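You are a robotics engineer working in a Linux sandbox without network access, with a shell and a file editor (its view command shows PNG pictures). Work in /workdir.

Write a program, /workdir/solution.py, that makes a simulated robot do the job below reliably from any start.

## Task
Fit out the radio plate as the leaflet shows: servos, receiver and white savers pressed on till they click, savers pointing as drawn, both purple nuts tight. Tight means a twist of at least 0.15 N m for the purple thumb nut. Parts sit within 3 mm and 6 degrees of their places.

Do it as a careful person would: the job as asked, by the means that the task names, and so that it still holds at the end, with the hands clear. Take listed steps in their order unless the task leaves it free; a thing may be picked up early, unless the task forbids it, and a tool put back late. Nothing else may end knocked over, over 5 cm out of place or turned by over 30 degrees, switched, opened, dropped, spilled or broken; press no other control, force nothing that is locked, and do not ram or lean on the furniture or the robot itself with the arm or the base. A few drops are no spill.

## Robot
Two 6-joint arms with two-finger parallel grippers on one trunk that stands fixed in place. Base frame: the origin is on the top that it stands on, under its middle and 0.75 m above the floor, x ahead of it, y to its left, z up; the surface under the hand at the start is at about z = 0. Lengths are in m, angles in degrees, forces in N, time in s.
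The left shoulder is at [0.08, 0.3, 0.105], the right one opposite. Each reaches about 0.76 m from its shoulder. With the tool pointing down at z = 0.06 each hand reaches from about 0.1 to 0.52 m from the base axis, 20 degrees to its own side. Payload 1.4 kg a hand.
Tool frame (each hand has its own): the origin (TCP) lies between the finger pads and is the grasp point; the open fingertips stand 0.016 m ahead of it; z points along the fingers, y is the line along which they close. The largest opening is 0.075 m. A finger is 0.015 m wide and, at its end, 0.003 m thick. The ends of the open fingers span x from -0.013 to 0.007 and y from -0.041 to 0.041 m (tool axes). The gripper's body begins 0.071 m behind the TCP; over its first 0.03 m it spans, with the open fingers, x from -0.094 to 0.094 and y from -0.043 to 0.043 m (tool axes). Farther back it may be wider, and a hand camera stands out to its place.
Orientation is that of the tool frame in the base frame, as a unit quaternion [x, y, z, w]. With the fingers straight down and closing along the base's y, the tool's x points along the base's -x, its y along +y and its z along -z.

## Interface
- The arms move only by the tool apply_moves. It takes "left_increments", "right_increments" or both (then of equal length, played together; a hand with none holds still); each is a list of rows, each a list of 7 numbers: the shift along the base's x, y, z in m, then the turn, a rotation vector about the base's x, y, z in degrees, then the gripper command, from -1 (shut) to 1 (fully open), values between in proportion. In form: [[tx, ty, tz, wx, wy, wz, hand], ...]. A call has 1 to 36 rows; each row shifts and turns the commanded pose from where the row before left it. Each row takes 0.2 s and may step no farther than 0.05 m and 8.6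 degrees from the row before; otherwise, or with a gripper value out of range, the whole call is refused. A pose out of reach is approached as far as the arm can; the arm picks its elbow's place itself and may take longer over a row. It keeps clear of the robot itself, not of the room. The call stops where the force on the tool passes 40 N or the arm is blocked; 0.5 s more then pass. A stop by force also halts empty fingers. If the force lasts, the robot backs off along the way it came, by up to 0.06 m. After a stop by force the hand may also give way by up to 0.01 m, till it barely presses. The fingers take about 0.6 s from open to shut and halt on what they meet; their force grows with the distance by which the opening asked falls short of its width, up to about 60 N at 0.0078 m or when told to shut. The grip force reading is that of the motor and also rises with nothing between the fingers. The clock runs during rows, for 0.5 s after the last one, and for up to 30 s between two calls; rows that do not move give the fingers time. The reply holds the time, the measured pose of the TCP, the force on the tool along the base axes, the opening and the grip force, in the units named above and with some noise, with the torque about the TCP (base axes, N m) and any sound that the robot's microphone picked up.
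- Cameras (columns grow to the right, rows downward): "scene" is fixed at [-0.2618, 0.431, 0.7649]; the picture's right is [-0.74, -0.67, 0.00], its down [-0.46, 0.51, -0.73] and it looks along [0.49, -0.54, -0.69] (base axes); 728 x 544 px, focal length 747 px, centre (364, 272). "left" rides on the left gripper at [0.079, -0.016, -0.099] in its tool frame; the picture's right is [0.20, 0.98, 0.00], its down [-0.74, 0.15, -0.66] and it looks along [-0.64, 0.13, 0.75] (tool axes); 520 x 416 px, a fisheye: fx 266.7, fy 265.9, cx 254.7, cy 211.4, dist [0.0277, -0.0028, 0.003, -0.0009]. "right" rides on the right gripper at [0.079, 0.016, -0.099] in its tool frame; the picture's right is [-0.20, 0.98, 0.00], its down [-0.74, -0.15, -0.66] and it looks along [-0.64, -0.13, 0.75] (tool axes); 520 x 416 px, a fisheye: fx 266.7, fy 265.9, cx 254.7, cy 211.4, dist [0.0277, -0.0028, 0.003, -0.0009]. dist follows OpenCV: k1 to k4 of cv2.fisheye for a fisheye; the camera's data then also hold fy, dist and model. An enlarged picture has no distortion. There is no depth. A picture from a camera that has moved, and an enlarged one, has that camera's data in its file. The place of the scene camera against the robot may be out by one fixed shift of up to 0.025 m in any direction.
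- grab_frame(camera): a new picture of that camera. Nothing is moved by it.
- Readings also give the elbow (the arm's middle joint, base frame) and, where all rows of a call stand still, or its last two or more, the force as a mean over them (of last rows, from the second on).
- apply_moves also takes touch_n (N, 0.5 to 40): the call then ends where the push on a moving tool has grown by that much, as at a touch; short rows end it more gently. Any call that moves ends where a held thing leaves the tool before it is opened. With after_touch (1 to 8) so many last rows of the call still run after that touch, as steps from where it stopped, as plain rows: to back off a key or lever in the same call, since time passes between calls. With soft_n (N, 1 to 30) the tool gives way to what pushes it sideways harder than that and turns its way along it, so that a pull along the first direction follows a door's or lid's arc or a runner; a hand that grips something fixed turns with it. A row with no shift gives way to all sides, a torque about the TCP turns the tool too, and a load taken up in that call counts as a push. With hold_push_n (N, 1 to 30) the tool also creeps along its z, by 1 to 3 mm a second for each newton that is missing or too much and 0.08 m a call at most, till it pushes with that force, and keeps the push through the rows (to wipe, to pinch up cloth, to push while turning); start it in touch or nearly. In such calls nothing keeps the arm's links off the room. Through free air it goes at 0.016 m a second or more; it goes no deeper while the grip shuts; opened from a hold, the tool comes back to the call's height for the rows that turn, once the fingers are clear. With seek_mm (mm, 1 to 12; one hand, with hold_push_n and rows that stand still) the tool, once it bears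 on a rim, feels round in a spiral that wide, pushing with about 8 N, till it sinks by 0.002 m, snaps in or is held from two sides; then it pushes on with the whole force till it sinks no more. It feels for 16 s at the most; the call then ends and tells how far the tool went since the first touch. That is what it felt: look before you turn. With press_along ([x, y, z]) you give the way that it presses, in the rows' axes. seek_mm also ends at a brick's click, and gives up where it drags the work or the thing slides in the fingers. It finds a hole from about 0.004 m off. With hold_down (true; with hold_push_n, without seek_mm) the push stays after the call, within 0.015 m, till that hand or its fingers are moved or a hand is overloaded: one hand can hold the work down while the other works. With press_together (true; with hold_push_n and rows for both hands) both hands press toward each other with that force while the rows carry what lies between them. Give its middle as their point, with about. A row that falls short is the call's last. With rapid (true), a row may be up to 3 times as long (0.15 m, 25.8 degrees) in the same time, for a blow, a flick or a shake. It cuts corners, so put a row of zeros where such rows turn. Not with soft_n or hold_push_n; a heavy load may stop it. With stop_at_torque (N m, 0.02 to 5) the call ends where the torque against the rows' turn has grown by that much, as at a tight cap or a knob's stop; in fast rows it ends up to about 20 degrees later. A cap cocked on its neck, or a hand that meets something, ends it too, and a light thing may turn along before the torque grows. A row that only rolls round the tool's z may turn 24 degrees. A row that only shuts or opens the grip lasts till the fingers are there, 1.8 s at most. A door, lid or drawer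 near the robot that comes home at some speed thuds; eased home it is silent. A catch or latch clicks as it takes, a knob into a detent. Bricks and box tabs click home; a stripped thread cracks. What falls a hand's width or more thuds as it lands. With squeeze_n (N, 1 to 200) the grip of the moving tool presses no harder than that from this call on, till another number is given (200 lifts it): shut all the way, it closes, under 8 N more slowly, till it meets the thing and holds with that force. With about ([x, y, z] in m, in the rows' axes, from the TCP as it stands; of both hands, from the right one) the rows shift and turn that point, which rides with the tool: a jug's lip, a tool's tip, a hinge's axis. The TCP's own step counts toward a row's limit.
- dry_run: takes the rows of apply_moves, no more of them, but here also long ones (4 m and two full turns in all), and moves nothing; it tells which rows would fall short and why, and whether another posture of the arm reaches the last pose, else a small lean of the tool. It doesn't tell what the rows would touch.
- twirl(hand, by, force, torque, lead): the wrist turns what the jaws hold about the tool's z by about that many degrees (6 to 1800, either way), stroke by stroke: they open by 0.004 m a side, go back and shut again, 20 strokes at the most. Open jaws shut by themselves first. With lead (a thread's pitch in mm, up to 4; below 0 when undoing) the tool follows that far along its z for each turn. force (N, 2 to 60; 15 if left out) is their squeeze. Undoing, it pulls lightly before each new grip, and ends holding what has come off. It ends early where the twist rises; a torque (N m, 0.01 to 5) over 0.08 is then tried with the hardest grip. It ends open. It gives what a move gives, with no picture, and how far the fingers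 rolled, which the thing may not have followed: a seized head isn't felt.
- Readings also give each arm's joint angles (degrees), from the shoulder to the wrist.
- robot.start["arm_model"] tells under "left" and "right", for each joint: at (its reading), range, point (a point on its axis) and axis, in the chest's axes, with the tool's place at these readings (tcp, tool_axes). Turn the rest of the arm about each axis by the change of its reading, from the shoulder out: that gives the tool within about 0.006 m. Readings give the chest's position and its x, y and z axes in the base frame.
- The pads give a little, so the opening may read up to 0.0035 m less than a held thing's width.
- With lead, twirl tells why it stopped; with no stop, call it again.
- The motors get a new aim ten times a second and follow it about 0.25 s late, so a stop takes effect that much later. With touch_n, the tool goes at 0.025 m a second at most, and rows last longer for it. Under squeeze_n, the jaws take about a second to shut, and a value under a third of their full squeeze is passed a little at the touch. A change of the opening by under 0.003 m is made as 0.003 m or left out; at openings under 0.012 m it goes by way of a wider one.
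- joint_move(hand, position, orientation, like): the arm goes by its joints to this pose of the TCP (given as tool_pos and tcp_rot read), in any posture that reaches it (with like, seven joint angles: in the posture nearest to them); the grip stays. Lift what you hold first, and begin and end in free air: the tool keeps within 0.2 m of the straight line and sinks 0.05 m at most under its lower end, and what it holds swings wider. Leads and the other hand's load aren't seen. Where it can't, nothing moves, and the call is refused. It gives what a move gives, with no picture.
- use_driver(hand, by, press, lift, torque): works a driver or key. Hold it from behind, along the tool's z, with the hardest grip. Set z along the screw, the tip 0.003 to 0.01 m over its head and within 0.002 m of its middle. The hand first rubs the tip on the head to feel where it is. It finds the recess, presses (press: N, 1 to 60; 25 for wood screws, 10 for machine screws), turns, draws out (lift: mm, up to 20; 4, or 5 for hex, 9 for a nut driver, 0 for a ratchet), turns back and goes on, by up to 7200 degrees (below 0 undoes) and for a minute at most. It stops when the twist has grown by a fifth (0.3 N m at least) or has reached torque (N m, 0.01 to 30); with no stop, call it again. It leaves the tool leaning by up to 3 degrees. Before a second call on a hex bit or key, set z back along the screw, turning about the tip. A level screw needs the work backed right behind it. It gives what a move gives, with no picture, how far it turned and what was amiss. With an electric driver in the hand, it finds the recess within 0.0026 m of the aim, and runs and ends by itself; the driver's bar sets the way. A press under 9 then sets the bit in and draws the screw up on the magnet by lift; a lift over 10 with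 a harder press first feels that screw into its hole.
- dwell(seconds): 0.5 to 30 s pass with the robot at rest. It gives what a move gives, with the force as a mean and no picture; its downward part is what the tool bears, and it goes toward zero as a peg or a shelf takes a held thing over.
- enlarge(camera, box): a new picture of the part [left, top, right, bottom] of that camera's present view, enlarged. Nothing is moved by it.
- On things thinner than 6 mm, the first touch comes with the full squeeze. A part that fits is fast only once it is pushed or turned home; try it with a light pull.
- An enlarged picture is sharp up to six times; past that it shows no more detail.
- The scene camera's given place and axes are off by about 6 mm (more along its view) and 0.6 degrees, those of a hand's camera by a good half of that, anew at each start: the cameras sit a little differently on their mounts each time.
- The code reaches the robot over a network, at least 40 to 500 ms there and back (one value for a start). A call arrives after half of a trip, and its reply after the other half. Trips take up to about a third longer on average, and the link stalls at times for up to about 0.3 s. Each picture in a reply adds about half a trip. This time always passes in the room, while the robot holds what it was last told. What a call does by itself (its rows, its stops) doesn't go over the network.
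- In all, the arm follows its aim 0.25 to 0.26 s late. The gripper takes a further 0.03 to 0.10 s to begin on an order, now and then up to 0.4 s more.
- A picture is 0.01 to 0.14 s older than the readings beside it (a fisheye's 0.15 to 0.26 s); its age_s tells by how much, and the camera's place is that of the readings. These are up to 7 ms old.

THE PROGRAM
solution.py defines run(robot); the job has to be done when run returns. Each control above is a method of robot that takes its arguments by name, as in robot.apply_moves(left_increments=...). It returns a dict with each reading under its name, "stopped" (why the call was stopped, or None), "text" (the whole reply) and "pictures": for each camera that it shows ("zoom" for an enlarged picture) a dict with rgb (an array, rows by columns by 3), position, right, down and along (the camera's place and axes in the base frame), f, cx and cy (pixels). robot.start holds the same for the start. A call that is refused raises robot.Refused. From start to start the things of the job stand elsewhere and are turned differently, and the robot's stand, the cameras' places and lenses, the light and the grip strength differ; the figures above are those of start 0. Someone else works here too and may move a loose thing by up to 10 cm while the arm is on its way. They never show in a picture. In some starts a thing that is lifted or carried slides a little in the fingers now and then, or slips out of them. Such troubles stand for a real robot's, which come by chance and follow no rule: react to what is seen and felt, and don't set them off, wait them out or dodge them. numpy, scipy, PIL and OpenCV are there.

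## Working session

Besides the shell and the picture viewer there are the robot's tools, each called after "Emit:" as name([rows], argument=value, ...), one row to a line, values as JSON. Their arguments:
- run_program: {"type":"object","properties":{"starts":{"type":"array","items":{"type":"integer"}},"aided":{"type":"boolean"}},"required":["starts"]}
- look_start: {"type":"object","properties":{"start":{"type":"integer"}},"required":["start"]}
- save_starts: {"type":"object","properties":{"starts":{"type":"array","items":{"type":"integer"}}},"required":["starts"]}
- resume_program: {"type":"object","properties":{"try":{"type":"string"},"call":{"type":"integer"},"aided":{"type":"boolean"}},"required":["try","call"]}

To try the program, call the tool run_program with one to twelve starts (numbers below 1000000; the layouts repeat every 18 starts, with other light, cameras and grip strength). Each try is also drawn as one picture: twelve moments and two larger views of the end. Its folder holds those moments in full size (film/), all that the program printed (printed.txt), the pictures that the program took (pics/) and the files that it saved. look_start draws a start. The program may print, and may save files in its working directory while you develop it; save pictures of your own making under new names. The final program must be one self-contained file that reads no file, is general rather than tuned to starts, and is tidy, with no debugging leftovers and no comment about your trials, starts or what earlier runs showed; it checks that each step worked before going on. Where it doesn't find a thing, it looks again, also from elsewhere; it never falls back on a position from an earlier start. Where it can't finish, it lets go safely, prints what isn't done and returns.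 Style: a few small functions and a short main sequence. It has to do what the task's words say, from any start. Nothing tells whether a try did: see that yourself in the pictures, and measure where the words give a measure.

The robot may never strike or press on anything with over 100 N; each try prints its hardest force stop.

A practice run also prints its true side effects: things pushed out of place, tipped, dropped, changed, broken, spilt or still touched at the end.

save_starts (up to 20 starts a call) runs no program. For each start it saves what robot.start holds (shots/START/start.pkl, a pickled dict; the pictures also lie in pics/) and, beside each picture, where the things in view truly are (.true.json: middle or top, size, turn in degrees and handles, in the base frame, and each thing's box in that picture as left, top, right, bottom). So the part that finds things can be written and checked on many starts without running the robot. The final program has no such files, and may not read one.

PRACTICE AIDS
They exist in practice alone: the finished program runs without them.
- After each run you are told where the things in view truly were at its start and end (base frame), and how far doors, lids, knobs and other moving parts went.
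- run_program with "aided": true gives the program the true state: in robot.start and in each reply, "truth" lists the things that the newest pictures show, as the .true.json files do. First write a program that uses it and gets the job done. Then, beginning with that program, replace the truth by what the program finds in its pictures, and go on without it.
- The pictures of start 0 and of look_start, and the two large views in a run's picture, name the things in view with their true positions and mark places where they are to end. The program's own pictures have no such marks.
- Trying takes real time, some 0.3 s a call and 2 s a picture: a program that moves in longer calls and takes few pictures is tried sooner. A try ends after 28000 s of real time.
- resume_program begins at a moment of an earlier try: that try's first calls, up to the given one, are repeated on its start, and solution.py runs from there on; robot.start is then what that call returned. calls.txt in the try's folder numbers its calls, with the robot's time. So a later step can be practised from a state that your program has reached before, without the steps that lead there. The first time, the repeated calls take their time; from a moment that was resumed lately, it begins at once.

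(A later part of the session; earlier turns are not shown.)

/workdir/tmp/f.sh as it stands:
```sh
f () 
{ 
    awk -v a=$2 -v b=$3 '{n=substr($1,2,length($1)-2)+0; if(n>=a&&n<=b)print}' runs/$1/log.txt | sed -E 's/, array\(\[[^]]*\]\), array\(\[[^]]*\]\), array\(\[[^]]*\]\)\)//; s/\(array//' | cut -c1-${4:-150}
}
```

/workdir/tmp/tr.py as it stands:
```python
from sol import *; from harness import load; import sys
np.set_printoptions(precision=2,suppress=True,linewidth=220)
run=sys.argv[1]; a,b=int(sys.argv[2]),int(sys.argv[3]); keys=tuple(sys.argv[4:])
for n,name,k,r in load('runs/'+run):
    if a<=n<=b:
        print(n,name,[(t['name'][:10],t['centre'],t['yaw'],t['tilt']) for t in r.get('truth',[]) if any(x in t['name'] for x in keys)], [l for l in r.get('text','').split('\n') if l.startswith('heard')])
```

```bash
cd /workdir; . tmp/f.sh; f 041_start221 36 75 | uniq; ./py tmp/geo.py 041_start221 42 62 | cut -c1-220; ./py tmp/tr.py 041_start221 42 58 blue | cut -c1-200; cat tmp/geo.py
```

```text
[42] CHECKPOINT 1
[42] FOUND blue servo [ 3.1  3.4 -0. ] yaw 68
[42] FOUND red servo [3.  3.4 0.4] yaw 69
[42] FOUND green receiver [ 3.9  2.8 -0.5] yaw 0
[42] FOUND orange battery [ 3.   2.9 -0.6] yaw 0
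[42] FOUND yellow bar [ 2.7  2.7 -0. ] yaw 179
[42] FOUND purple nut [ 4.   2.6 -0.5] yaw 25
[42] FOUND purple nut [ 2.7  2.7 -0.5] yaw -125
[42] FOUND white saver [ 3.5  4.  -0.4] yaw 0
[42] FOUND white saver [ 5.   3.7 -0.4] yaw 0
[42] STEP 2 t 81.7
[43] PLAN blue servo right 40 [0. 0.] [ 160. -120.    0.]
[44]   >> apply_moves the right forearm leant on something, up to 10 N
[45] loose blue servo 0.03 0.04 [ 25.6  -5.5  -0.2  27.4 177.9  -0. ]
[45] see_loose score 0.04/243 FAILED 4.7s
[45] SETBACK it does not lie as it did
[46]   >> apply_moves the right forearm leant on something, up to 7 N
[47]   >> joint_move the right forearm leant on something, up to 5 N
[52] identify blue servo [ 212.  -168.3   10. ] 0.79/335
[52] identify score 0.79/335 blue servo 4.4s
[52] PLAN blue servo right 0 [0. 0.] [ 149.  -100.9   10. ]
[54] loose blue servo 0.79 0.79 [ 0.  0. -0. -0. -0. -0.]
[54] see_loose score 0.79/387 [ 211.9 -163.7   10.8] 4.5s
[59] see_held score 0.68/369 [ 0.1 -0.2 -0.1 -0.1 -0.4  0.1] 2.4s
[61] see_held score 0.68/368 [-0.  -0.1  0.2  0.   0.1  0. ] 2.0s
[67] PLAN blue servo right -45 [0. 0.] [ 160. -120.    0.]
[69] loose blue servo 0.80 0.80 [ 0.  0. -0.  0. -0. -0.]
[69] see_loose score 0.80/420 [ 160.7 -122.5   11.5] 3.0s
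[74] see_held score 0.72/384 [-0.2 -0.3  0.7  0.8 -0.2  0. ] 1.5s
44 apply q [-25.1   5.5 136.   74.4  71.   24.2] tcp [ 166.8 -261.5   50. ] elbow [ 105.  -311.   363.4] j4 [ 285.7 -395.7  209.1] j5 [ 246.4 -377.3  149.2] cam [ 180.5 -254.9  175.7] low [ 196.4 -383.9   44. ] F [1.7, 1
46 apply q [-25.    5.5 136.   74.4  71.1  24.2] tcp [ 166.6 -261.4   49.9] elbow [ 105.3 -311.   363.3] j4 [ 286.  -395.5  208.9] j5 [ 246.6 -377.1  149. ] cam [ 180.6 -254.7  175.6] low [ 270.4 -332.7   43.7] F [1.2, 1
47 joint q [-25.    5.5 136.   74.5  71.1  24.2] tcp [ 166.4 -261.2   50. ] elbow [ 105.1 -310.9  363.4] j4 [ 286. -395.  209.] j5 [ 246.6 -376.7  149.1] cam [ 180.3 -254.5  175.7] low [ 270.4 -332.3   43.9] F [0.6, 0.1,
48 apply q [-24.8   1.1 131.9  82.2  71.1  24.1] tcp [ 168.6 -262.1   80.2] elbow [  86.9 -302.3  364.5] j4 [ 286.7 -394.7  241.4] j5 [ 248.  -376.8  180.9] cam [ 180.9 -254.7  206. ] low [ 199.1 -384.4   75.3] F [0.1, 0
49 apply q [-24.9   0.9 131.9  82.2  71.1  24.1] tcp [ 168.8 -262.2   80.3] elbow [  86.  -302.   364.5] j4 [ 285.9 -395.   242. ] j5 [ 247.4 -377.1  181.4] cam [ 180.6 -254.8  206.2] low [ 199.  -384.6   75.5] F [-0.3, 
50 apply q [ -0.1 -12.5  94.9  74.8  90.8   0.2] tcp [ 314.2 -294.6  211.7] elbow [  26.8 -291.7  358.3] j4 [ 261.7 -292.2  450.3] j5 [ 290.3 -292.3  382.1] cam [ 203.7 -277.7  271.1] low [ 185.9 -262.7  259.3] F [2.4, 0
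53 apply q [ 54.2 -13.6 131.8  60.9  89.6 -67.5] tcp [ 206.9 -161.6   53.3] elbow [  39.5 -325.8  357.2] j4 [ 182.5 -127.9  294.1] j5 [ 183.2 -126.9  220.1] cam [ 235.2 -238.4  150. ] low [ 171.5 -191.5  123.7] F [0.8, 1
55 apply q [ 55.2 -10.1 133.7  56.6  89.9 -67.5] tcp [ 207.3 -156.3   34.4] elbow [  49.2 -313.2  360.5] j4 [ 184.4 -118.4  274.7] j5 [ 184.2 -118.7  200.7] cam [ 237.8 -230.5  132.3] low [194.5 -52.6 105.1] F [0.5, -1.2
56 apply q [ 55.4  -8.8 136.   52.9  90.1 -67.2] tcp [ 207.5 -155.8   20.9] elbow [  52.5 -308.6  361.5] j4 [ 183.8 -118.   261.1] j5 [ 183.7 -118.2  187.1] cam [ 237.5 -230.1  119. ] low [194.7 -52.1  91.6] F [1.5, -1.2
57 apply q [ 55.5  -8.7 136.   52.8  90.2 -67. ] tcp [ 207.6 -155.8   20.7] elbow [  52.6 -308.4  361.5] j4 [ 183.7 -117.8  260.8] j5 [ 183.6 -118.   186.8] cam [ 237.2 -230.1  118.9] low [194.9 -52.   91.3] F [0.9, -0.1
58 apply q [ 55.3 -11.5 130.6  60.8  90.2 -67.2] tcp [ 208.3 -155.8   52.3] elbow [  45.5 -318.6  359.3] j4 [ 184.  -118.6  292.4] j5 [ 184.  -118.5  218.4] cam [ 237.7 -230.4  150.2] low [ 119.6 -100.6  122.9] F [0.4, -
60 apply q [ 72.6  -6.8 127.6  59.6  90.3 -47.8] tcp [ 155.4 -111.9   48.9] elbow [  60.7 -302.5  362.7] j4 [132.8 -72.3 288.9] j5 [132.7 -72.8 214.9] cam [ 182.2 -186.9  147.3] low [146.5  -7.5 119.1] F [-0.4, -3.8, -0.
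62 apply q [ 72.9  -5.1 131.9  53.2  90.6 -47.2] tcp [ 154.9 -111.7   24.9] elbow [  63.1 -295.   363.5] j4 [131.3 -73.1 264.8] j5 [131.3 -73.1 190.8] cam [ 180.6 -187.3  123.2] low [ 68.1 -52.8  94.9] F [0.9, -1.2, 1.6]
42 grab_frame [('blue servo', [0.155, -0.254, 0.01], 55.0, 90)] []
43 grab_frame [('blue servo', [0.155, -0.254, 0.01], 55.0, 90)] []
44 apply_moves [('blue servo', [0.208, -0.173, 0.01], 57.0, 90)] []
45 enlarge [('blue servo', [0.208, -0.173, 0.01], 57.0, 90)] []
46 apply_moves [('blue servo', [0.208, -0.173, 0.01], 57.0, 90)] []
47 joint_move [('blue servo', [0.208, -0.173, 0.01], 57.0, 90)] []
48 apply_moves [('blue servo', [0.208, -0.173, 0.01], 57.0, 90)] []
49 apply_moves [('blue servo', [0.208, -0.173, 0.01], 57.0, 90)] []
50 apply_moves [('blue servo', [0.208, -0.173, 0.01], 57.0, 90)] []
51 grab_frame [('blue servo', [0.208, -0.173, 0.01], 57.0, 90)] []
52 enlarge [('blue servo', [0.208, -0.173, 0.01], 57.0, 90)] []
53 apply_moves [('blue servo', [0.208, -0.173, 0.01], 57.0, 90)] []
54 enlarge [('blue servo', [0.208, -0.173, 0.01], 57.0, 90)] []
55 apply_moves [('blue servo', [0.208, -0.173, 0.01], 57.0, 90)] []
56 apply_moves [('blue servo', [0.208, -0.173, 0.01], 57.0, 90)] []
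57 apply_moves [('blue servo', [0.208, -0.173, 0.01], -52.0, 90)] []
58 apply_moves [('blue servo', [0.209, -0.171, 0.041], -122.0, 90)] []
from sol import *; from harness import load; import sys,pickle
np.set_printoptions(precision=1,suppress=True,linewidth=220)
run=sys.argv[1]; b=pickle.load(open('runs/%s/ck_1.pkl'%run,'rb')); side=sys.argv[4] if len(sys.argv)>4 else 'right'
arm=[a for a in b.arms if a.name==side][0]
for n,name,k,r in load('runs/'+run):
    if int(sys.argv[2])<=n<=int(sys.argv[3]) and side+'_tool_pos' in r:
        q=joints_for(arm.given_foot,arm.pose_in(r))+arm.offsets; T,P,A=linkage(arm.foot,q)
        H=put(T,HAND_BODY)
        print(n,name[:5],'q',q/DEG,'tcp',T[:3,3]/MM,'elbow',P[2]/MM,'j4',P[3]/MM,'j5',P[4]/MM,'cam',(T@arm.mount)[:3,3]/MM,'low',H[H[:,2].argmin()]/MM,'F',r[side+'_contact_force'])
```

```bash
cd /workdir; ls; wc -l src/* final.py; cat solution.py
```

```text
__pycache__
build.py
core.py
dev.py
exp.py
final.py
fitdims.py
harness.py
mont.py
pics
py
refine.py
runs
shapes.py
shots
sol.py
solution.py
src
start0
tmp
vis.py
   129 src/a_geometry.py
   140 src/b_shapes.py
   248 src/c_vision.py
   180 src/d_arm.py
   130 src/e_room.py
   197 src/f_parts.py
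   287 src/g_bench.py
   165 src/i_carry.py
    88 src/j_nuts.py
    60 src/k_main.py
  1621 final.py
  3245 total
import sys; sys.path.insert(0,'/workdir')
import dev
def run(robot): dev.go(robot,limit=1500)
```

```bash
cd /workdir; cat src/d_arm.py src/e_room.py
```

```text
# ---------------------------------------------------------------- cameras and arms

FULL_OPENING = 0.075
JOINT_PLAY = np.radians([[-0.42, -1.4, -1.25, -0.6, -0.65, -0.58], [0.42, 0.95, 0.55, 0.95, 0.75, 0.6]])
GIVE = np.array([2.5, 8, 6, 4, 4, 4])
EASING = (1, 1, 0.8, 0.6, 0.4, 0.3, 0.2, 0.1, 0.05, 0, 0)
STIFFNESS = np.array([80, 80, 80, 18, 15, 10])  # N m for each radian


def between(a, b):
    """Evenly spaced joint angles from a (left out) to b."""
    return list(np.linspace(a, b, int(np.abs((b - a) / np.radians([4, 4, 4, 5, 5, 7])).max()) + 2)[1:])


class Camera:
    """Its place is `mount` from where it is carried; `screens` are things that hide some of its view."""
    tool, screens = np.eye(4), []

    def __init__(self, robot, name):
        self.robot, self.name, self.lens = robot, name, robot.start["pictures"][name]
        self.mount = given_pose(self.lens)

    def picture(self):
        return View(self.robot.grab_frame(camera=self.name)["pictures"][self.name], self.tool @ self.mount)

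    def zoom(self, points, margin):
        """An enlarged picture of these points and `margin` metres around them."""
        whole = View(self.lens, self.tool @ self.mount)
        pixels = whole.pixels(points).clip(0, whole.size - 1)
        half = np.ptp(pixels, axis=0).max() / 2 + margin * whole.focal[0] / norm(np.mean(points, axis=0) - whole.eye)
        half = np.clip(half, 42, whole.size[1] / 2 - 1)
        middle = ((pixels.min(0) + pixels.max(0)) / 2).clip(half, whole.size - 1 - half)
        reply = self.robot.enlarge(camera=self.name, box=[int(v) for v in (*middle - half, *middle + half)])
        return View(reply["pictures"]["zoom"], whole.pose)


class Arm(Camera):
    """Works in true poses: the offsets of its foot and joints are allowed for, and so is their friction."""

    def __init__(self, robot, side):
        super().__init__(robot, side)
        self.reply, self.outward = robot.start, 1 if side == "left" else -1
        self.foot = self.given_foot = FOOT * [1, self.outward, 1]
        self.offsets, self.joint_play, self.opening, self.clicks = np.zeros(6), JOINT_PLAY.copy(), FULL_OPENING, 0
        self.aim = self.read_pose = self.pose_in(robot.start)
        self.mount = inv(self.read_pose) @ self.mount
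        self.parked, self.calibrated, self.carry = True, False, None

    def pose_in(self, reply):
        return pose(reply[self.name + "_tool_pos"], Rotation.from_quat(reply[self.name + "_tcp_rot"]).as_matrix())

    def call(self, control, **arguments):
        self.reply = getattr(self.robot, control)(**arguments)
        heard = " ".join(line for line in self.reply["text"].splitlines() if line.startswith("heard"))
        self.clicks += heard.count("snap") - heard.count("pop")
        self.read_pose = self.pose_in(self.reply)
        return self.reply

    @property
    def joints(self):
        return joints_for(self.given_foot, self.read_pose) + self.offsets

    @property
    def command(self):
        return joints_for(self.given_foot, self.aim) + self.offsets

    @property
    def tool(self):
        return tool_at(self.foot, self.joints)

    @property
    def width(self):
        return self.reply[self.name + "_width"]

    @property
    def screens(self):
        return [(fingers_shape(self.width), self.tool)]

    def first_doubt(self):
        """Covariance of the joints' and the foot's offsets: at the start the tool is about where it is read."""
        causes = np.block([[3 * DEG * np.eye(6), np.zeros((6, 3))],
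                           [-3 * DEG * jacobian(self.foot, self.joints)[:3], 5 * MM * np.eye(3)]])
        return causes @ causes.T

    def reaches(self, T, margin=4 * DEG):
        """Joint angles for a tool pose, or None."""
        q = joints_for(self.foot, T)
        read = q - self.offsets
        return q if np.all((read > JOINT_RANGE[:, 0] + margin) & (read < JOINT_RANGE[:, 1] - margin)) else None

    def play(self, rows, **options):
        """Plays rows of steps; tells whether all of them ran."""
        grip = 2 * self.opening / FULL_OPENING - 1
        reply = self.call("apply_moves", **{self.name + "_increments": [[*row, grip] for row in rows]}, **options)
        complete = not reply["stopped"] and "out of reach" not in reply["text"]
        if not complete:
            self.relax()
        return complete

    def relax(self):
        """Makes the pose that the arm is in its command, after the robot has changed that by itself."""
        self.aim = self.read_pose
        with suppress(self.robot.Refused):
            self.call("joint_move", hand=self.name, position=list(self.aim[:3, 3]),
                      orientation=list(Rotation.from_matrix(self.aim[:3, :3]).as_quat()),
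                      like=list(self.reply[self.name + "_joint angles"]))

    def send(self, commands, **options):
        """Plays joint commands; tells whether all of them ran."""
        rows = []
        for q in commands:
            step = gap(self.aim, tool_at(self.given_foot, np.clip(q - self.offsets, *(JOINT_RANGE + [DEG, -DEG]).T)))
            count = int(max(norm(step[:3]) / 0.045, norm(step[3:]) / (8 * DEG))) + 1
            rows += [np.r_[step[:3], step[3:] / DEG] / count] * count
            self.aim = nudge(self.aim, step)
        return all(self.play(rows[first:first + 36], **options) for first in range(0, len(rows), 36))

    def follow(self, path, **options):
        """Moves through true joint angles. A joint first gives a little, then slips, so its command leads it."""
        q = self.joints
        lead = self.command - q
        low, high = np.minimum(self.joint_play[0], lead), np.maximum(self.joint_play[1], lead)
        commands = []
        for step in np.diff([q, *path], axis=0):
            if np.abs(step).max() > DEG:
                low, high = self.joint_play
            q, lead = q + step, np.clip(lead + GIVE * step, low, high)
            commands.append(q + lead)
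        return self.send(commands + commands[-1:] * 3, **options)

    def glide(self, T, pace=6 * MM):
        """Moves the tool in a straight line."""
        start = self.tool
        step = gap(start, T)
        count = int(max(norm(step[:3]) / pace, norm(step[3:]) / (3 * DEG))) + 1
        return self.follow([joints_for(self.foot, nudge(start, step * (k + 1) / count)) for k in range(count)])

    def land(self, T, tolerance, tries=6):
        """Comes down on T with a short run-up of every joint, learning their play, till it is near enough sideways."""
        q = joints_for(self.foot, T)
        run_up = np.linalg.solve(jacobian(self.foot, q), [0, 0, -10 * MM, 0, 0, 0])
        run_up[[0, 1, 4, 5]] = np.maximum(run_up[[0, 1, 4, 5]], 0) + DEG
        way = (run_up > 0).astype(int), np.arange(6)
        for attempt in range(tries):
            back = run_up + np.sign(run_up) * np.ptp(JOINT_PLAY, axis=0)
            if not self.send([q + self.joint_play[way] - back * share for share in EASING]):
                raise Setback("a move was cut short")
            if norm(gap(self.tool, T)[:3]) > 0.02:
                break
            self.joint_play[way] += 0.6 * np.clip(q - self.joints, -0.6 * DEG, 0.6 * DEG)
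            self.joint_play = self.joint_play.clip(JOINT_PLAY - 0.8 * DEG, JOINT_PLAY + 0.8 * DEG)
            if norm(gap(self.tool, T)[:3] * [1, 1, 0.35]) < tolerance * (1 + 0.12 * attempt):
                return
        if norm(gap(self.tool, T)[:3] * [1, 1, 0.5]) > 5 * MM:
            raise Setback("something is in the way")

    def press(self, force):
        """Pushes straight down for a moment: each joint is led by as much as its share of the force bends it."""
        rest, lead = self.command, -jacobian(self.foot, self.joints)[2] * force / STIFFNESS
        self.send([rest + lead * share for share in (0.25, 0.5, 0.75, 1, 1, 1, 1, 1, 0.6, 0.3, 0, 0)])

    def grip(self, opening):
        self.opening = min(opening, FULL_OPENING)
        self.play(np.zeros((3, 6)))

    def find_mount(self):
        """Finds how the camera sits on the hand from the outline of the fingers."""
        sightings = []
        for opening in (0.015, 0.042, FULL_OPENING):
            self.grip(opening)
            shape = fingers_shape(self.width)
            view = self.zoom(put(self.tool, shape.hull[shape.hull[:, 2] > -0.02]), 8 * MM)
            view.pose = self.mount
            sightings.append((shape, view))
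        shape, view = sightings[0]
        guesses = [pose(self.mount[:3, 2] * depth * MM) for depth in (-10, -5, 0, 5, 10)]
        starts = [recognise(shape, [T], view, 10 * MM, trust(4, 0.3)).pose for T in guesses]
        self.mount = inv(best_of(Match(sightings, T, trust(4, 0.3), np.eye(4)) for T in starts).pose) @ self.mount


# ---------------------------------------------------------------- keeping clear of things

CELL, GRID_START, GRID_SIZE = 2 * MM, np.array([-0.3, -0.9]), np.array([560, 850])
GRID = np.dstack([*np.meshgrid(*(GRID_START[k] + CELL * np.arange(GRID_SIZE[k]) for k in (0, 1)), indexing="ij"),
                  np.zeros(GRID_SIZE)])
TRUNK = Shape(1e3).prism(circle(0, 0, 50, 16), 0, 110).prism(circle(0, 0, 32, 16), 0, 800)
PEDESTAL = Shape(1e3).prism(circle(0, 0, 40, 16), -105, 45)
HAND_BODY = MM * np.array([*product(np.linspace(-94, 6, 6), np.linspace(-45, 45, 5), [-71]),
                           *product((78, 100), (-30, 0, 30), (-94, -120)),
                           *((x, y, z) for x, y in circle(-44, 0, 40, 8) for z in (-120, -190))])

HOUSING = np.c_[circle(0, 0, 0.045, 8), np.full(8, -0.025)]
PARKED = np.radians([0, -12, 95, 75, 90, 0])


def cells(points):
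    return tuple(((points[:, :2] - GRID_START) / CELL).round().astype(int).clip(0, GRID_SIZE - 1).T)


def disc(radius):
    return cv2.getStructuringElement(cv2.MORPH_ELLIPSE, (2 * round(radius / CELL) + 1,) * 2)


def height_map(things):
    heights = np.zeros(GRID_SIZE, np.float32)
    for top, corners in sorted(((put(T, c)[:, 2].max(), put(T, c)) for shape, T in things for c in shape.corners),
                               key=lambda entry: entry[0]):
        cv2.fillConvexPoly(heights, cv2.convexHull(np.int32(cells(corners)[::-1]).T.copy()), float(top))
    return heights


@lru_cache
def hand_points(opening):
    points = [HAND_BODY]
    for sections in (finger_sections(opening, sign) for sign in (1, -1)):
        points += [np.linspace(a, b, 6).reshape(-1, 3) * MM for a, b in zip(sections, sections[1:])]
    return np.vstack(points)


SHELL = np.vstack([hand_points(FULL_OPENING)[len(HAND_BODY):],
                   MM * np.array([*product((-83, -44, -5), (-62, 0, 62), [-71])])])


def spheres_round(q):
    """Spheres that hold the left arm in a posture."""
    T, joints, _ = linkage(FOOT, q)
    stops = np.c_[[*joints[1:5], *put(T, [[0, 0, -0.1], [-0.01, 0, -0.02]])], [0.045, 0.05, 0.06, 0.06, 0.11, 0.06]]
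    return np.vstack([np.linspace(a, b, 6) for a, b in zip(stops, stops[1:])])


PARKED_ARM = spheres_round(PARKED)


def core_of(joints):
    """Points through an arm's foot and upper arm."""
    return np.array([joints[0] - 0.06 * Z, *np.linspace(joints[1], joints[2], 9)])


PARKED_CORE, CORE_RADII = core_of(linkage(FOOT, PARKED)[1]), np.array([0.047, 0.049, *[0.04] * 8])


def room_from_robot(arm, q):
    """How far the hand is from both feet and upper arms by the readings; near zero the robot holds it back."""
    T, joints, _ = linkage(arm.given_foot, q - arm.offsets)
    cores = put(inv(T), [*core_of(joints), *PARKED_CORE * [1, -arm.outward, 1]])
    to_camera = norm(cores - [0.084, -0.024 * arm.outward, -0.109]) - 0.016
    return (np.minimum(cdist(SHELL, cores).min(0), to_camera) - np.r_[CORE_RADII, CORE_RADII + 0.018]).min()


class Obstacles:
    """Known things as a height map. What is not seen to be bare table counts as a heap that may be there."""

    def __init__(self, things, bare):
        self.known = height_map(things)
        self.solid = np.where(self.known > 0, self.known, -0.008)
        self.near = cv2.dilate(self.known, disc(12 * MM)) + 12 * MM
        depth = distance_transform_edt(~bare, sampling=(0.3 * CELL, CELL))
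        self.unseen = np.where(depth > 0, 0.03 + depth + depth ** 2 / 0.01, 0)
        self.room = distance_transform_edt(bare & (self.known == 0), sampling=CELL)

    def risk(self, arm, q, points):
        """How deep the arm, with these points in the tool's frame, is in known things, and how risky it stands."""
        T, joints, axes = linkage(arm.foot, q)
        points = put(T, points)
        room = cdist(points, np.linspace(joints[1], joints[2], 14)).min() - 0.031
        if room < 0.09 or T[1, 3] * arm.outward < -0.05:
            room = min(room, room_from_robot(arm, q))
        points = np.vstack([points, *(HOUSING + at for at in (joints[2], joints[3], joints[4] - 0.07 * axes[4]))])
        room = min(room, (cdist(points * [1, -arm.outward, 1], PARKED_ARM[:, :3]) - PARKED_ARM[:, 3]).min())
        at, height = cells(points), points[:, 2]
        unseen = self.unseen[cells(np.maximum(points, [0.14, -9, -9]))]
        return (max((self.solid[at] - height).max(), 0.005 - room),
                (self.near[at] - height).clip(0).sum() / 0.2 + (unseen - height).clip(0, 0.15).sum() / 0.025
                + max(0, 0.025 - room) / 0.005)


def lifted(arm, q, height):
    """Joint angles that bring the tool up to a height, leaning it outward as far as that takes."""
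    T = tool_at(arm.foot, q)
    T = raised(T, max(0, height - T[2, 3]))
    for lean, pull in product(range(0, 50, 5), (0, 0.02, 0.05)):
        swing = turn(q[0] * Z)
        higher = arm.reaches(pose(T[:3, 3] - pull * swing[:, 0], turn(-lean * DEG * swing[:, 1]) @ T[:3, :3]))
        if higher is not None:
            return higher
    return q


def route(arm, goal, obstacles, points):
    """The least risky of a few ways to the goal: direct, lifted, and by way of a posture over the work."""
    start, ways = arm.joints, []
    for height in (0, 0.09, 0.13, 0.17, 0.22):
        first, last = lifted(arm, start, height), lifted(arm, goal, height)
        ways.append([first, last])
        for swing in ((first[0] + last[0]) / 2, -0.5 * arm.outward):
            hub = np.r_[swing, 0, 85 * DEG, 70 * DEG, 90 * DEG]
            ways.append([first, np.r_[hub, first[5]], np.r_[hub, last[5]], last])
            ways.append([first, np.r_[hub, (first[5] + last[5]) / 2], last])

    def path(way):
        stops = [start, *way, goal]
        return [q for a, b in zip(stops, stops[1:]) if np.abs(a - b).max() > 0.1 * DEG for q in [*between(a, b), b]]

    def cost(steps):
        depth, risk = np.array([obstacles.risk(arm, q, points) for q in steps]).T
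        return (depth.clip(0) / MM).sum() + risk.sum() + 0.02 * len(steps)

    return min((path(way) or [goal] for way in ways), key=cost)
```

```bash
cd /workdir; cat src/f_parts.py src/k_main.py
```

```text
# ---------------------------------------------------------------- the parts and how they can be held

UPRIGHT = np.eye(4)
ROLLS = [turned(UPRIGHT, k * np.pi / 2 * Y, 14.5 * MM * Z) for k in (1, -1, 2)]
PRINTED_AREA = np.dstack([*np.meshgrid(np.arange(-6, 6, 0.25), np.arange(-23, 23, 0.25)), np.full((184, 48), 29)]) * MM
STEEP_TILTS = (0, -15, 15, -30, 30, -40, 40, -45, 45)
ON_ITS_SIDE = [pose((-way * 19 * MM, 0, 10 * MM), turn(way * np.pi / 2 * Y)) for way in (1, -1)]


class Grasp:
    """A pose of the tool in a part's frame. The fingertips straddle `point` and stay `floor` above the table."""

    def __init__(self, rest, point, heading, tilt, width, floor):
        axes = turn(heading * DEG * Z) @ turn(tilt * DEG * Y) @ DOWN
        tip = np.r_[put(rest, np.array(point) * MM)[:2], (floor + 6 * abs(np.sin(tilt * DEG))) * MM]
        self.pose = inv(rest) @ pose(tip - axes @ [-MM, 0, FINGERTIP], axes)
        self.rest, self.tilt, self.width, self.drawback = rest, tilt, width * MM, 0.0
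        self.opening = min(self.width + 16 * MM, FULL_OPENING)


def grasps(rest, point, headings, width, floor, tilts=(0, -12, 12, -24, 24)):
    return [Grasp(rest, point, heading, tilt, width, floor) for heading in headings for tilt in tilts]


class Part:
    """It is fitted with one of `holds`; `spares` only serve to move it about on the table.

    `symmetry` counts the turns at which it looks the same; `entry` is how far it goes down into its place.
    Besides upright it can lie in `rests`, and in `rolls`, which only its print tells from upright.
    One that `swivels` has a round hub, so neither the fingers nor its seat set the way it points."""

    def __init__(self, name, shape, holds, spares, symmetry, entry, rests=(), rolls=(), clicks=False, swivels=False):
        self.name, self.shape, self.symmetry = name, shape, symmetry
        self.grasps, self.fitting_grasps = holds + spares, [grasp for grasp in holds if abs(grasp.tilt) <= 12]
        self.entry, self.clicks, self.swivels = entry * MM, clicks, swivels
        self.rests, self.unlike_rests, self.rolls = [UPRIGHT, *rests, *rolls], [UPRIGHT, *rests], rolls
        self.colour, self.radius = name.split()[0], norm(shape.hull - shape.middle).max()
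        self.pose = self.place = None

    def discourage(self, grasp, amount):
        """Adds to the drawback of a grasp and of those like it."""
        for other in self.grasps:
            other.drawback += amount * max(0, 1 - norm(gap(grasp.pose, other.pose) / np.repeat([0.04, 50 * DEG], 3)))

    def twins(self, T):
        return [T @ flat(0, 0, 2 * np.pi * k / self.symmetry) for k in range(self.symmetry)]

    def lyings(self, spot, rests=None, step=12):
        """The ways in which it may lie with its middle over a spot on the table."""
        rests = rests or self.unlike_rests
        return [flat(*spot[:2], yaw * DEG) @ pose(-put(rest, self.shape.middle) * [1, 1, 0]) @ rest
                for rest in rests for yaw in range(0, 360 // (self.symmetry if len(rests) == 1 else 1), step)]

    def rolled_as_printed(self, T, view):
        """The roll of T that has the print where it shows, or else out of sight, on a side rather than below."""
        def likelihood(rolled):
            points = put(rolled, PRINTED_AREA)
            if unit(view.eye - points.mean((0, 1))) @ rolled[:3, 2] < 0.4:
                return 0.015 + 0.001 * round(rolled[2, 2])
            light = view.sample(view.tones[..., 0], points, 1).astype(np.float32)
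            return (cv2.morphologyEx(light, cv2.MORPH_BLACKHAT, np.ones((9, 9))) > 0.03 * light).mean()

        return max((T @ roll for roll in (UPRIGHT, *self.rolls)), key=likelihood) if self.rolls else T

    @property
    def middle(self):
        return put(self.pose, self.shape.middle)

    def rest_of(self, T):
        return max(self.rests, key=lambda rest: rest[2, :3] @ T[2, :3])

    def levelled(self, T):
        """The nearest pose in which the part lies level."""
        M = T[:3, :3] @ self.rest_of(T)[:3, :3].T
        axes = turn(np.arctan2(M[1, 0] - M[0, 1], M[0, 0] + M[1, 1]) * Z) @ self.rest_of(T)[:3, :3]
        return pose(put(T, self.shape.middle) - axes @ self.shape.middle, axes)


def servo(colour):
    holds, spares = grasps(UPRIGHT, (0, 2, 0), (90, 270), 20, 29.5), []
    for rest in ON_ITS_SIDE:
        spares += grasps(rest, (0, 0, 27.1), (0, 180), 54, 2.5, STEEP_TILTS)
        spares += grasps(rest, (0, 12, 19), (90, 270), 38, 4)
        spares += grasps(rest, (0, 0, 12), [180 * (rest[0, 2] > 0)], 40, 4, (0, -12, 12))
    return Part(colour + " servo", servo_shape(), holds, spares, 1, 25.5, ON_ITS_SIDE, clicks=True)


def receiver():
    holds = grasps(UPRIGHT, (0, 0, 0), (90, 270), 26, 9.5) + grasps(UPRIGHT, (0, 0, 0), (0, 180), 36, 9.5)
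    return Part("green receiver", receiver_shape(), holds, [], 1, 6, clicks=True)


def battery():
    holds, spares = grasps(UPRIGHT, (0, 0, 0), (90, 270), 29, 12.5), []
    for rest in (UPRIGHT, *ROLLS):
        spares += grasps(rest, (0, 0, 14.5), (0, 180), 52, 8, STEEP_TILTS)
        spares += [grasp for y in (-14, 14) for grasp in grasps(rest, (0, y, 14.5), (90, 270), 29, 10, (0, -24, 24))]
    return Part("orange battery", battery_shape(), holds, spares, 2, 9, rolls=ROLLS)


def bar():
    holds = grasps(UPRIGHT, (0, 0, 0), (90, 270), 18, 1.5)
    spares = [grasp for y in (-33, -18, 18, 33) for grasp in grasps(UPRIGHT, (0, y, 0), (90, 270), 18, 2)]
    return Part("yellow bar", bar_shape(), holds, spares, 2, 17.5)


def nut():
    return Part("purple nut", nut_shape(), grasps(UPRIGHT, (0, 0, 0), range(0, 360, 30), 24, 5), [], 12, 9.5)


def saver():
    """Its arm has to show beside the fingers; with that pointing at the camera, its distance is hard to tell."""
    holds = grasps(UPRIGHT, (0, 0, 0), [*range(-15, 200, 30), 270], 15, 4.5)
    part = Part("white saver", saver_shape(), holds, [], 1, 5.5, clicks=True, swivels=True)
    for heading, amount in ((90, 8), (270, 3), (-15, 1.5), (195, 1.5)):
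        part.discourage(Grasp(UPRIGHT, (0, 0, 0), heading, 0, 15, 4.5), amount)
    return part


def in_plate(x, y, z):
    return pose(np.array([x, y, z]) * MM)


# ---------------------------------------------------------------- choosing grasps

REGRASP_COST = 10.0
SLANTS = ((0, 0, 0), (10, 5, 0), (10, 0, -10), (10, 0, 10), (20, 10, 0), (22, 0, -20), (22, 0, 20))  # cost, lean, twist


def stance_cost(arm, T, grasp, obstacles, lift):
    """What speaks against holding the tool at T and `lift` above it; infinite if that cannot be done."""
    low = arm.reaches(T) if T[2, 2] < -0.6 else None
    high = None if low is None else arm.reaches(raised(T, lift))
    if high is None:
        return np.inf
    depth, risk = obstacles.risk(arm, low, hand_points(grasp.opening))
    depth = max(depth, 0.005 - room_from_robot(arm, high))
    slack = np.minimum([low, high] - JOINT_RANGE[:, 0], JOINT_RANGE[:, 1] - [low, high]).min(0)
    strain = (1 - slack / np.radians([15, 15, 25, 15, 15, 15])).clip(0).sum()
    cost = risk + 3 * strain + 5 * (1 + T[2, 2]) + 2 * (not arm.calibrated)
    return cost if depth <= 0 else cost + 40 + 5 * depth / MM if depth < 0.01 else np.inf


def askew(arm, T, lean, twist):
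    """The tool pose leaned about the fingertips, so that the arm need not stretch as far, and twisted about them."""
    tip = put(T, FINGERTIP * Z)
    return turned(turned(T, twist * DEG * Z, tip), lean * DEG * unit(np.cross(tip - arm.foot, Z)), tip)


def best_pick(arm, part, grasp, obstacles):
    """Cost, lean and twist of a pick; where the hand has no room to stand square, the fingers square the part up."""
    best = np.inf, 0, 0
    for extra, lean, twist in SLANTS if grasp.rest is part.rest_of(part.pose) else ():
        if extra < best[0] and (grasp.width < 0.03 or not twist):
            T = askew(arm, part.pose @ grasp.pose, lean, twist)
            best = min(best, (extra + stance_cost(arm, T, grasp, obstacles, 0.03), lean, twist))
    return best


def free_spots(obstacles, part, count=8):
    """Places on the table with room for a part, some way apart."""
    spots = np.array(list(product(np.arange(0.16, 0.42, 0.02), np.arange(-0.5, 0.2, 0.02), [0])))
    room, chosen = obstacles.room[cells(spots)], []
    for spot in spots[np.argsort(-room)][np.sort(-room) < -part.radius - 0.006]:
        if all(norm(spot - other) > 0.07 for other in chosen):
            chosen.append(spot)
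    return chosen[:count]


def plan(arms, part, goal, obstacles):
    """The first move of the best way to the goal, with stops on the table to turn the part or change hands.

    Gives the arm, the grasp, its lean and twist, and where to take the part (None for the goal)."""
    holds = list(product(arms, part.grasps))
    drawbacks = np.array([grasp.drawback for _, grasp in holds])
    picks = np.array([best_pick(arm, part, grasp, obstacles) for arm, grasp in holds])
    endings = np.full(len(holds), np.inf)
    for k, (arm, grasp) in enumerate(holds):
        for T in part.twins(goal) if grasp in part.fitting_grasps else ():
            cost = stance_cost(arm, T @ grasp.pose, grasp, obstacles, part.entry + 0.015) + abs(grasp.tilt) / 4
            endings[k] = min(endings[k], cost)
    onward, stops = endings, [None] * len(holds)
    if (picks[:, 0] + drawbacks + endings).min() > REGRASP_COST:
        now = part.rest_of(part.pose)
        rests = [rest for rest in part.rests if rest is now or rest[2, 2] > now[2, 2] + 0.5]
        places = [T for spot in free_spots(obstacles, part) for T in part.lyings(spot, rests, 15)]
        there = np.array([[stance_cost(arm, T @ grasp.pose, grasp, obstacles, 0.03) for arm, grasp in holds]
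                          for T in places])
        made_for = np.array([[grasp.rest is part.rest_of(T) for _, grasp in holds] for T in places])
        for _ in range(3 if places else 0):
            by_stop = there + np.where(made_for, there + drawbacks + onward, np.inf).min(1)[:, None] + REGRASP_COST
            onward = np.minimum(endings, by_stop.min(0))
            stops = [places[k] if better else None for k, better in zip(by_stop.argmin(0), onward < endings)]
    totals = picks[:, 0] + drawbacks + onward
    if not np.isfinite(totals.min()):
        raise Setback("no way to take it to its place")
    return *holds[totals.argmin()], picks[totals.argmin(), 1:], stops[totals.argmin()]
# ---------------------------------------------------------------- the job

TRIES = 12


def recover(bench):
    """Backs off, looks about and puts down what is still held."""
    for arm in bench.arms:
        if not arm.carry or arm.carry.part.place is not None or arm.width < 4 * MM:
            arm.carry = None
            arm.grip(max(arm.opening, arm.width + 0.012))
        if not arm.parked:
            arm.relax()
            arm.joint_play = JOINT_PLAY.copy()
            arm.glide(raised(arm.tool, 0.03))
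    bench.take_stock()
    for carry in [arm.carry for arm in bench.arms if arm.carry]:
        carry.put_aside()


def attempt(bench, name, step, *arguments):
    """Runs a step, and again after each setback."""
    for number in range(TRIES):
        try:
            if number:
                recover(bench)
            return step(bench, *arguments)
        except Setback as setback:
            say('SETBACK', setback)
            print(f"Setback with {name}: {setback}.")
    raise Setback("too many setbacks")


def run(robot):
    parts = [servo("blue"), servo("red"), receiver(), battery(), bar(), nut(), nut(), saver(), saver()]
    steering, throttle, radio, pack, clamp, *nuts, first_saver, second_saver = parts
    steps = [("finding the plate and the parts", Bench.get_ready),
             ("the steering servo", fit, steering, in_plate(-74, 0, 16)),
             ("the speed servo", fit, throttle, in_plate(-30, 0, 16)),
             ("the receiver", fit, radio, in_plate(14, 0, 43.5)),
             ("the battery", fit, pack, in_plate(66, 0, 43.5)),
             ("the battery bar", fit, clamp, in_plate(66, 0, 72.5)),
             ("the first nut", start_nut, nuts[0], in_plate(66, 35, 80.5)),
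             ("the second nut", start_nut, nuts[1], in_plate(66, -35, 80.5)),
             ("tightening the nuts", tighten, nuts),
             ("the steering saver", fit, first_saver, in_plate(-74, -10, 56)),
             ("the speed saver", fit, second_saver, in_plate(-30, -10, 56))]
    bench = Bench(robot, parts)
    try:
        while steps:
            attempt(bench, *steps[0])
            steps.pop(0)
        print("The radio plate is fitted out.")
    except (Setback, robot.Refused) as trouble:
        print(f"Not done ({trouble}): {', '.join(name for name, *_ in steps)}.")
        with suppress(Setback, robot.Refused):
            recover(bench)
    for arm in bench.arms:
        with suppress(Setback, robot.Refused):
            bench.park(arm)
```

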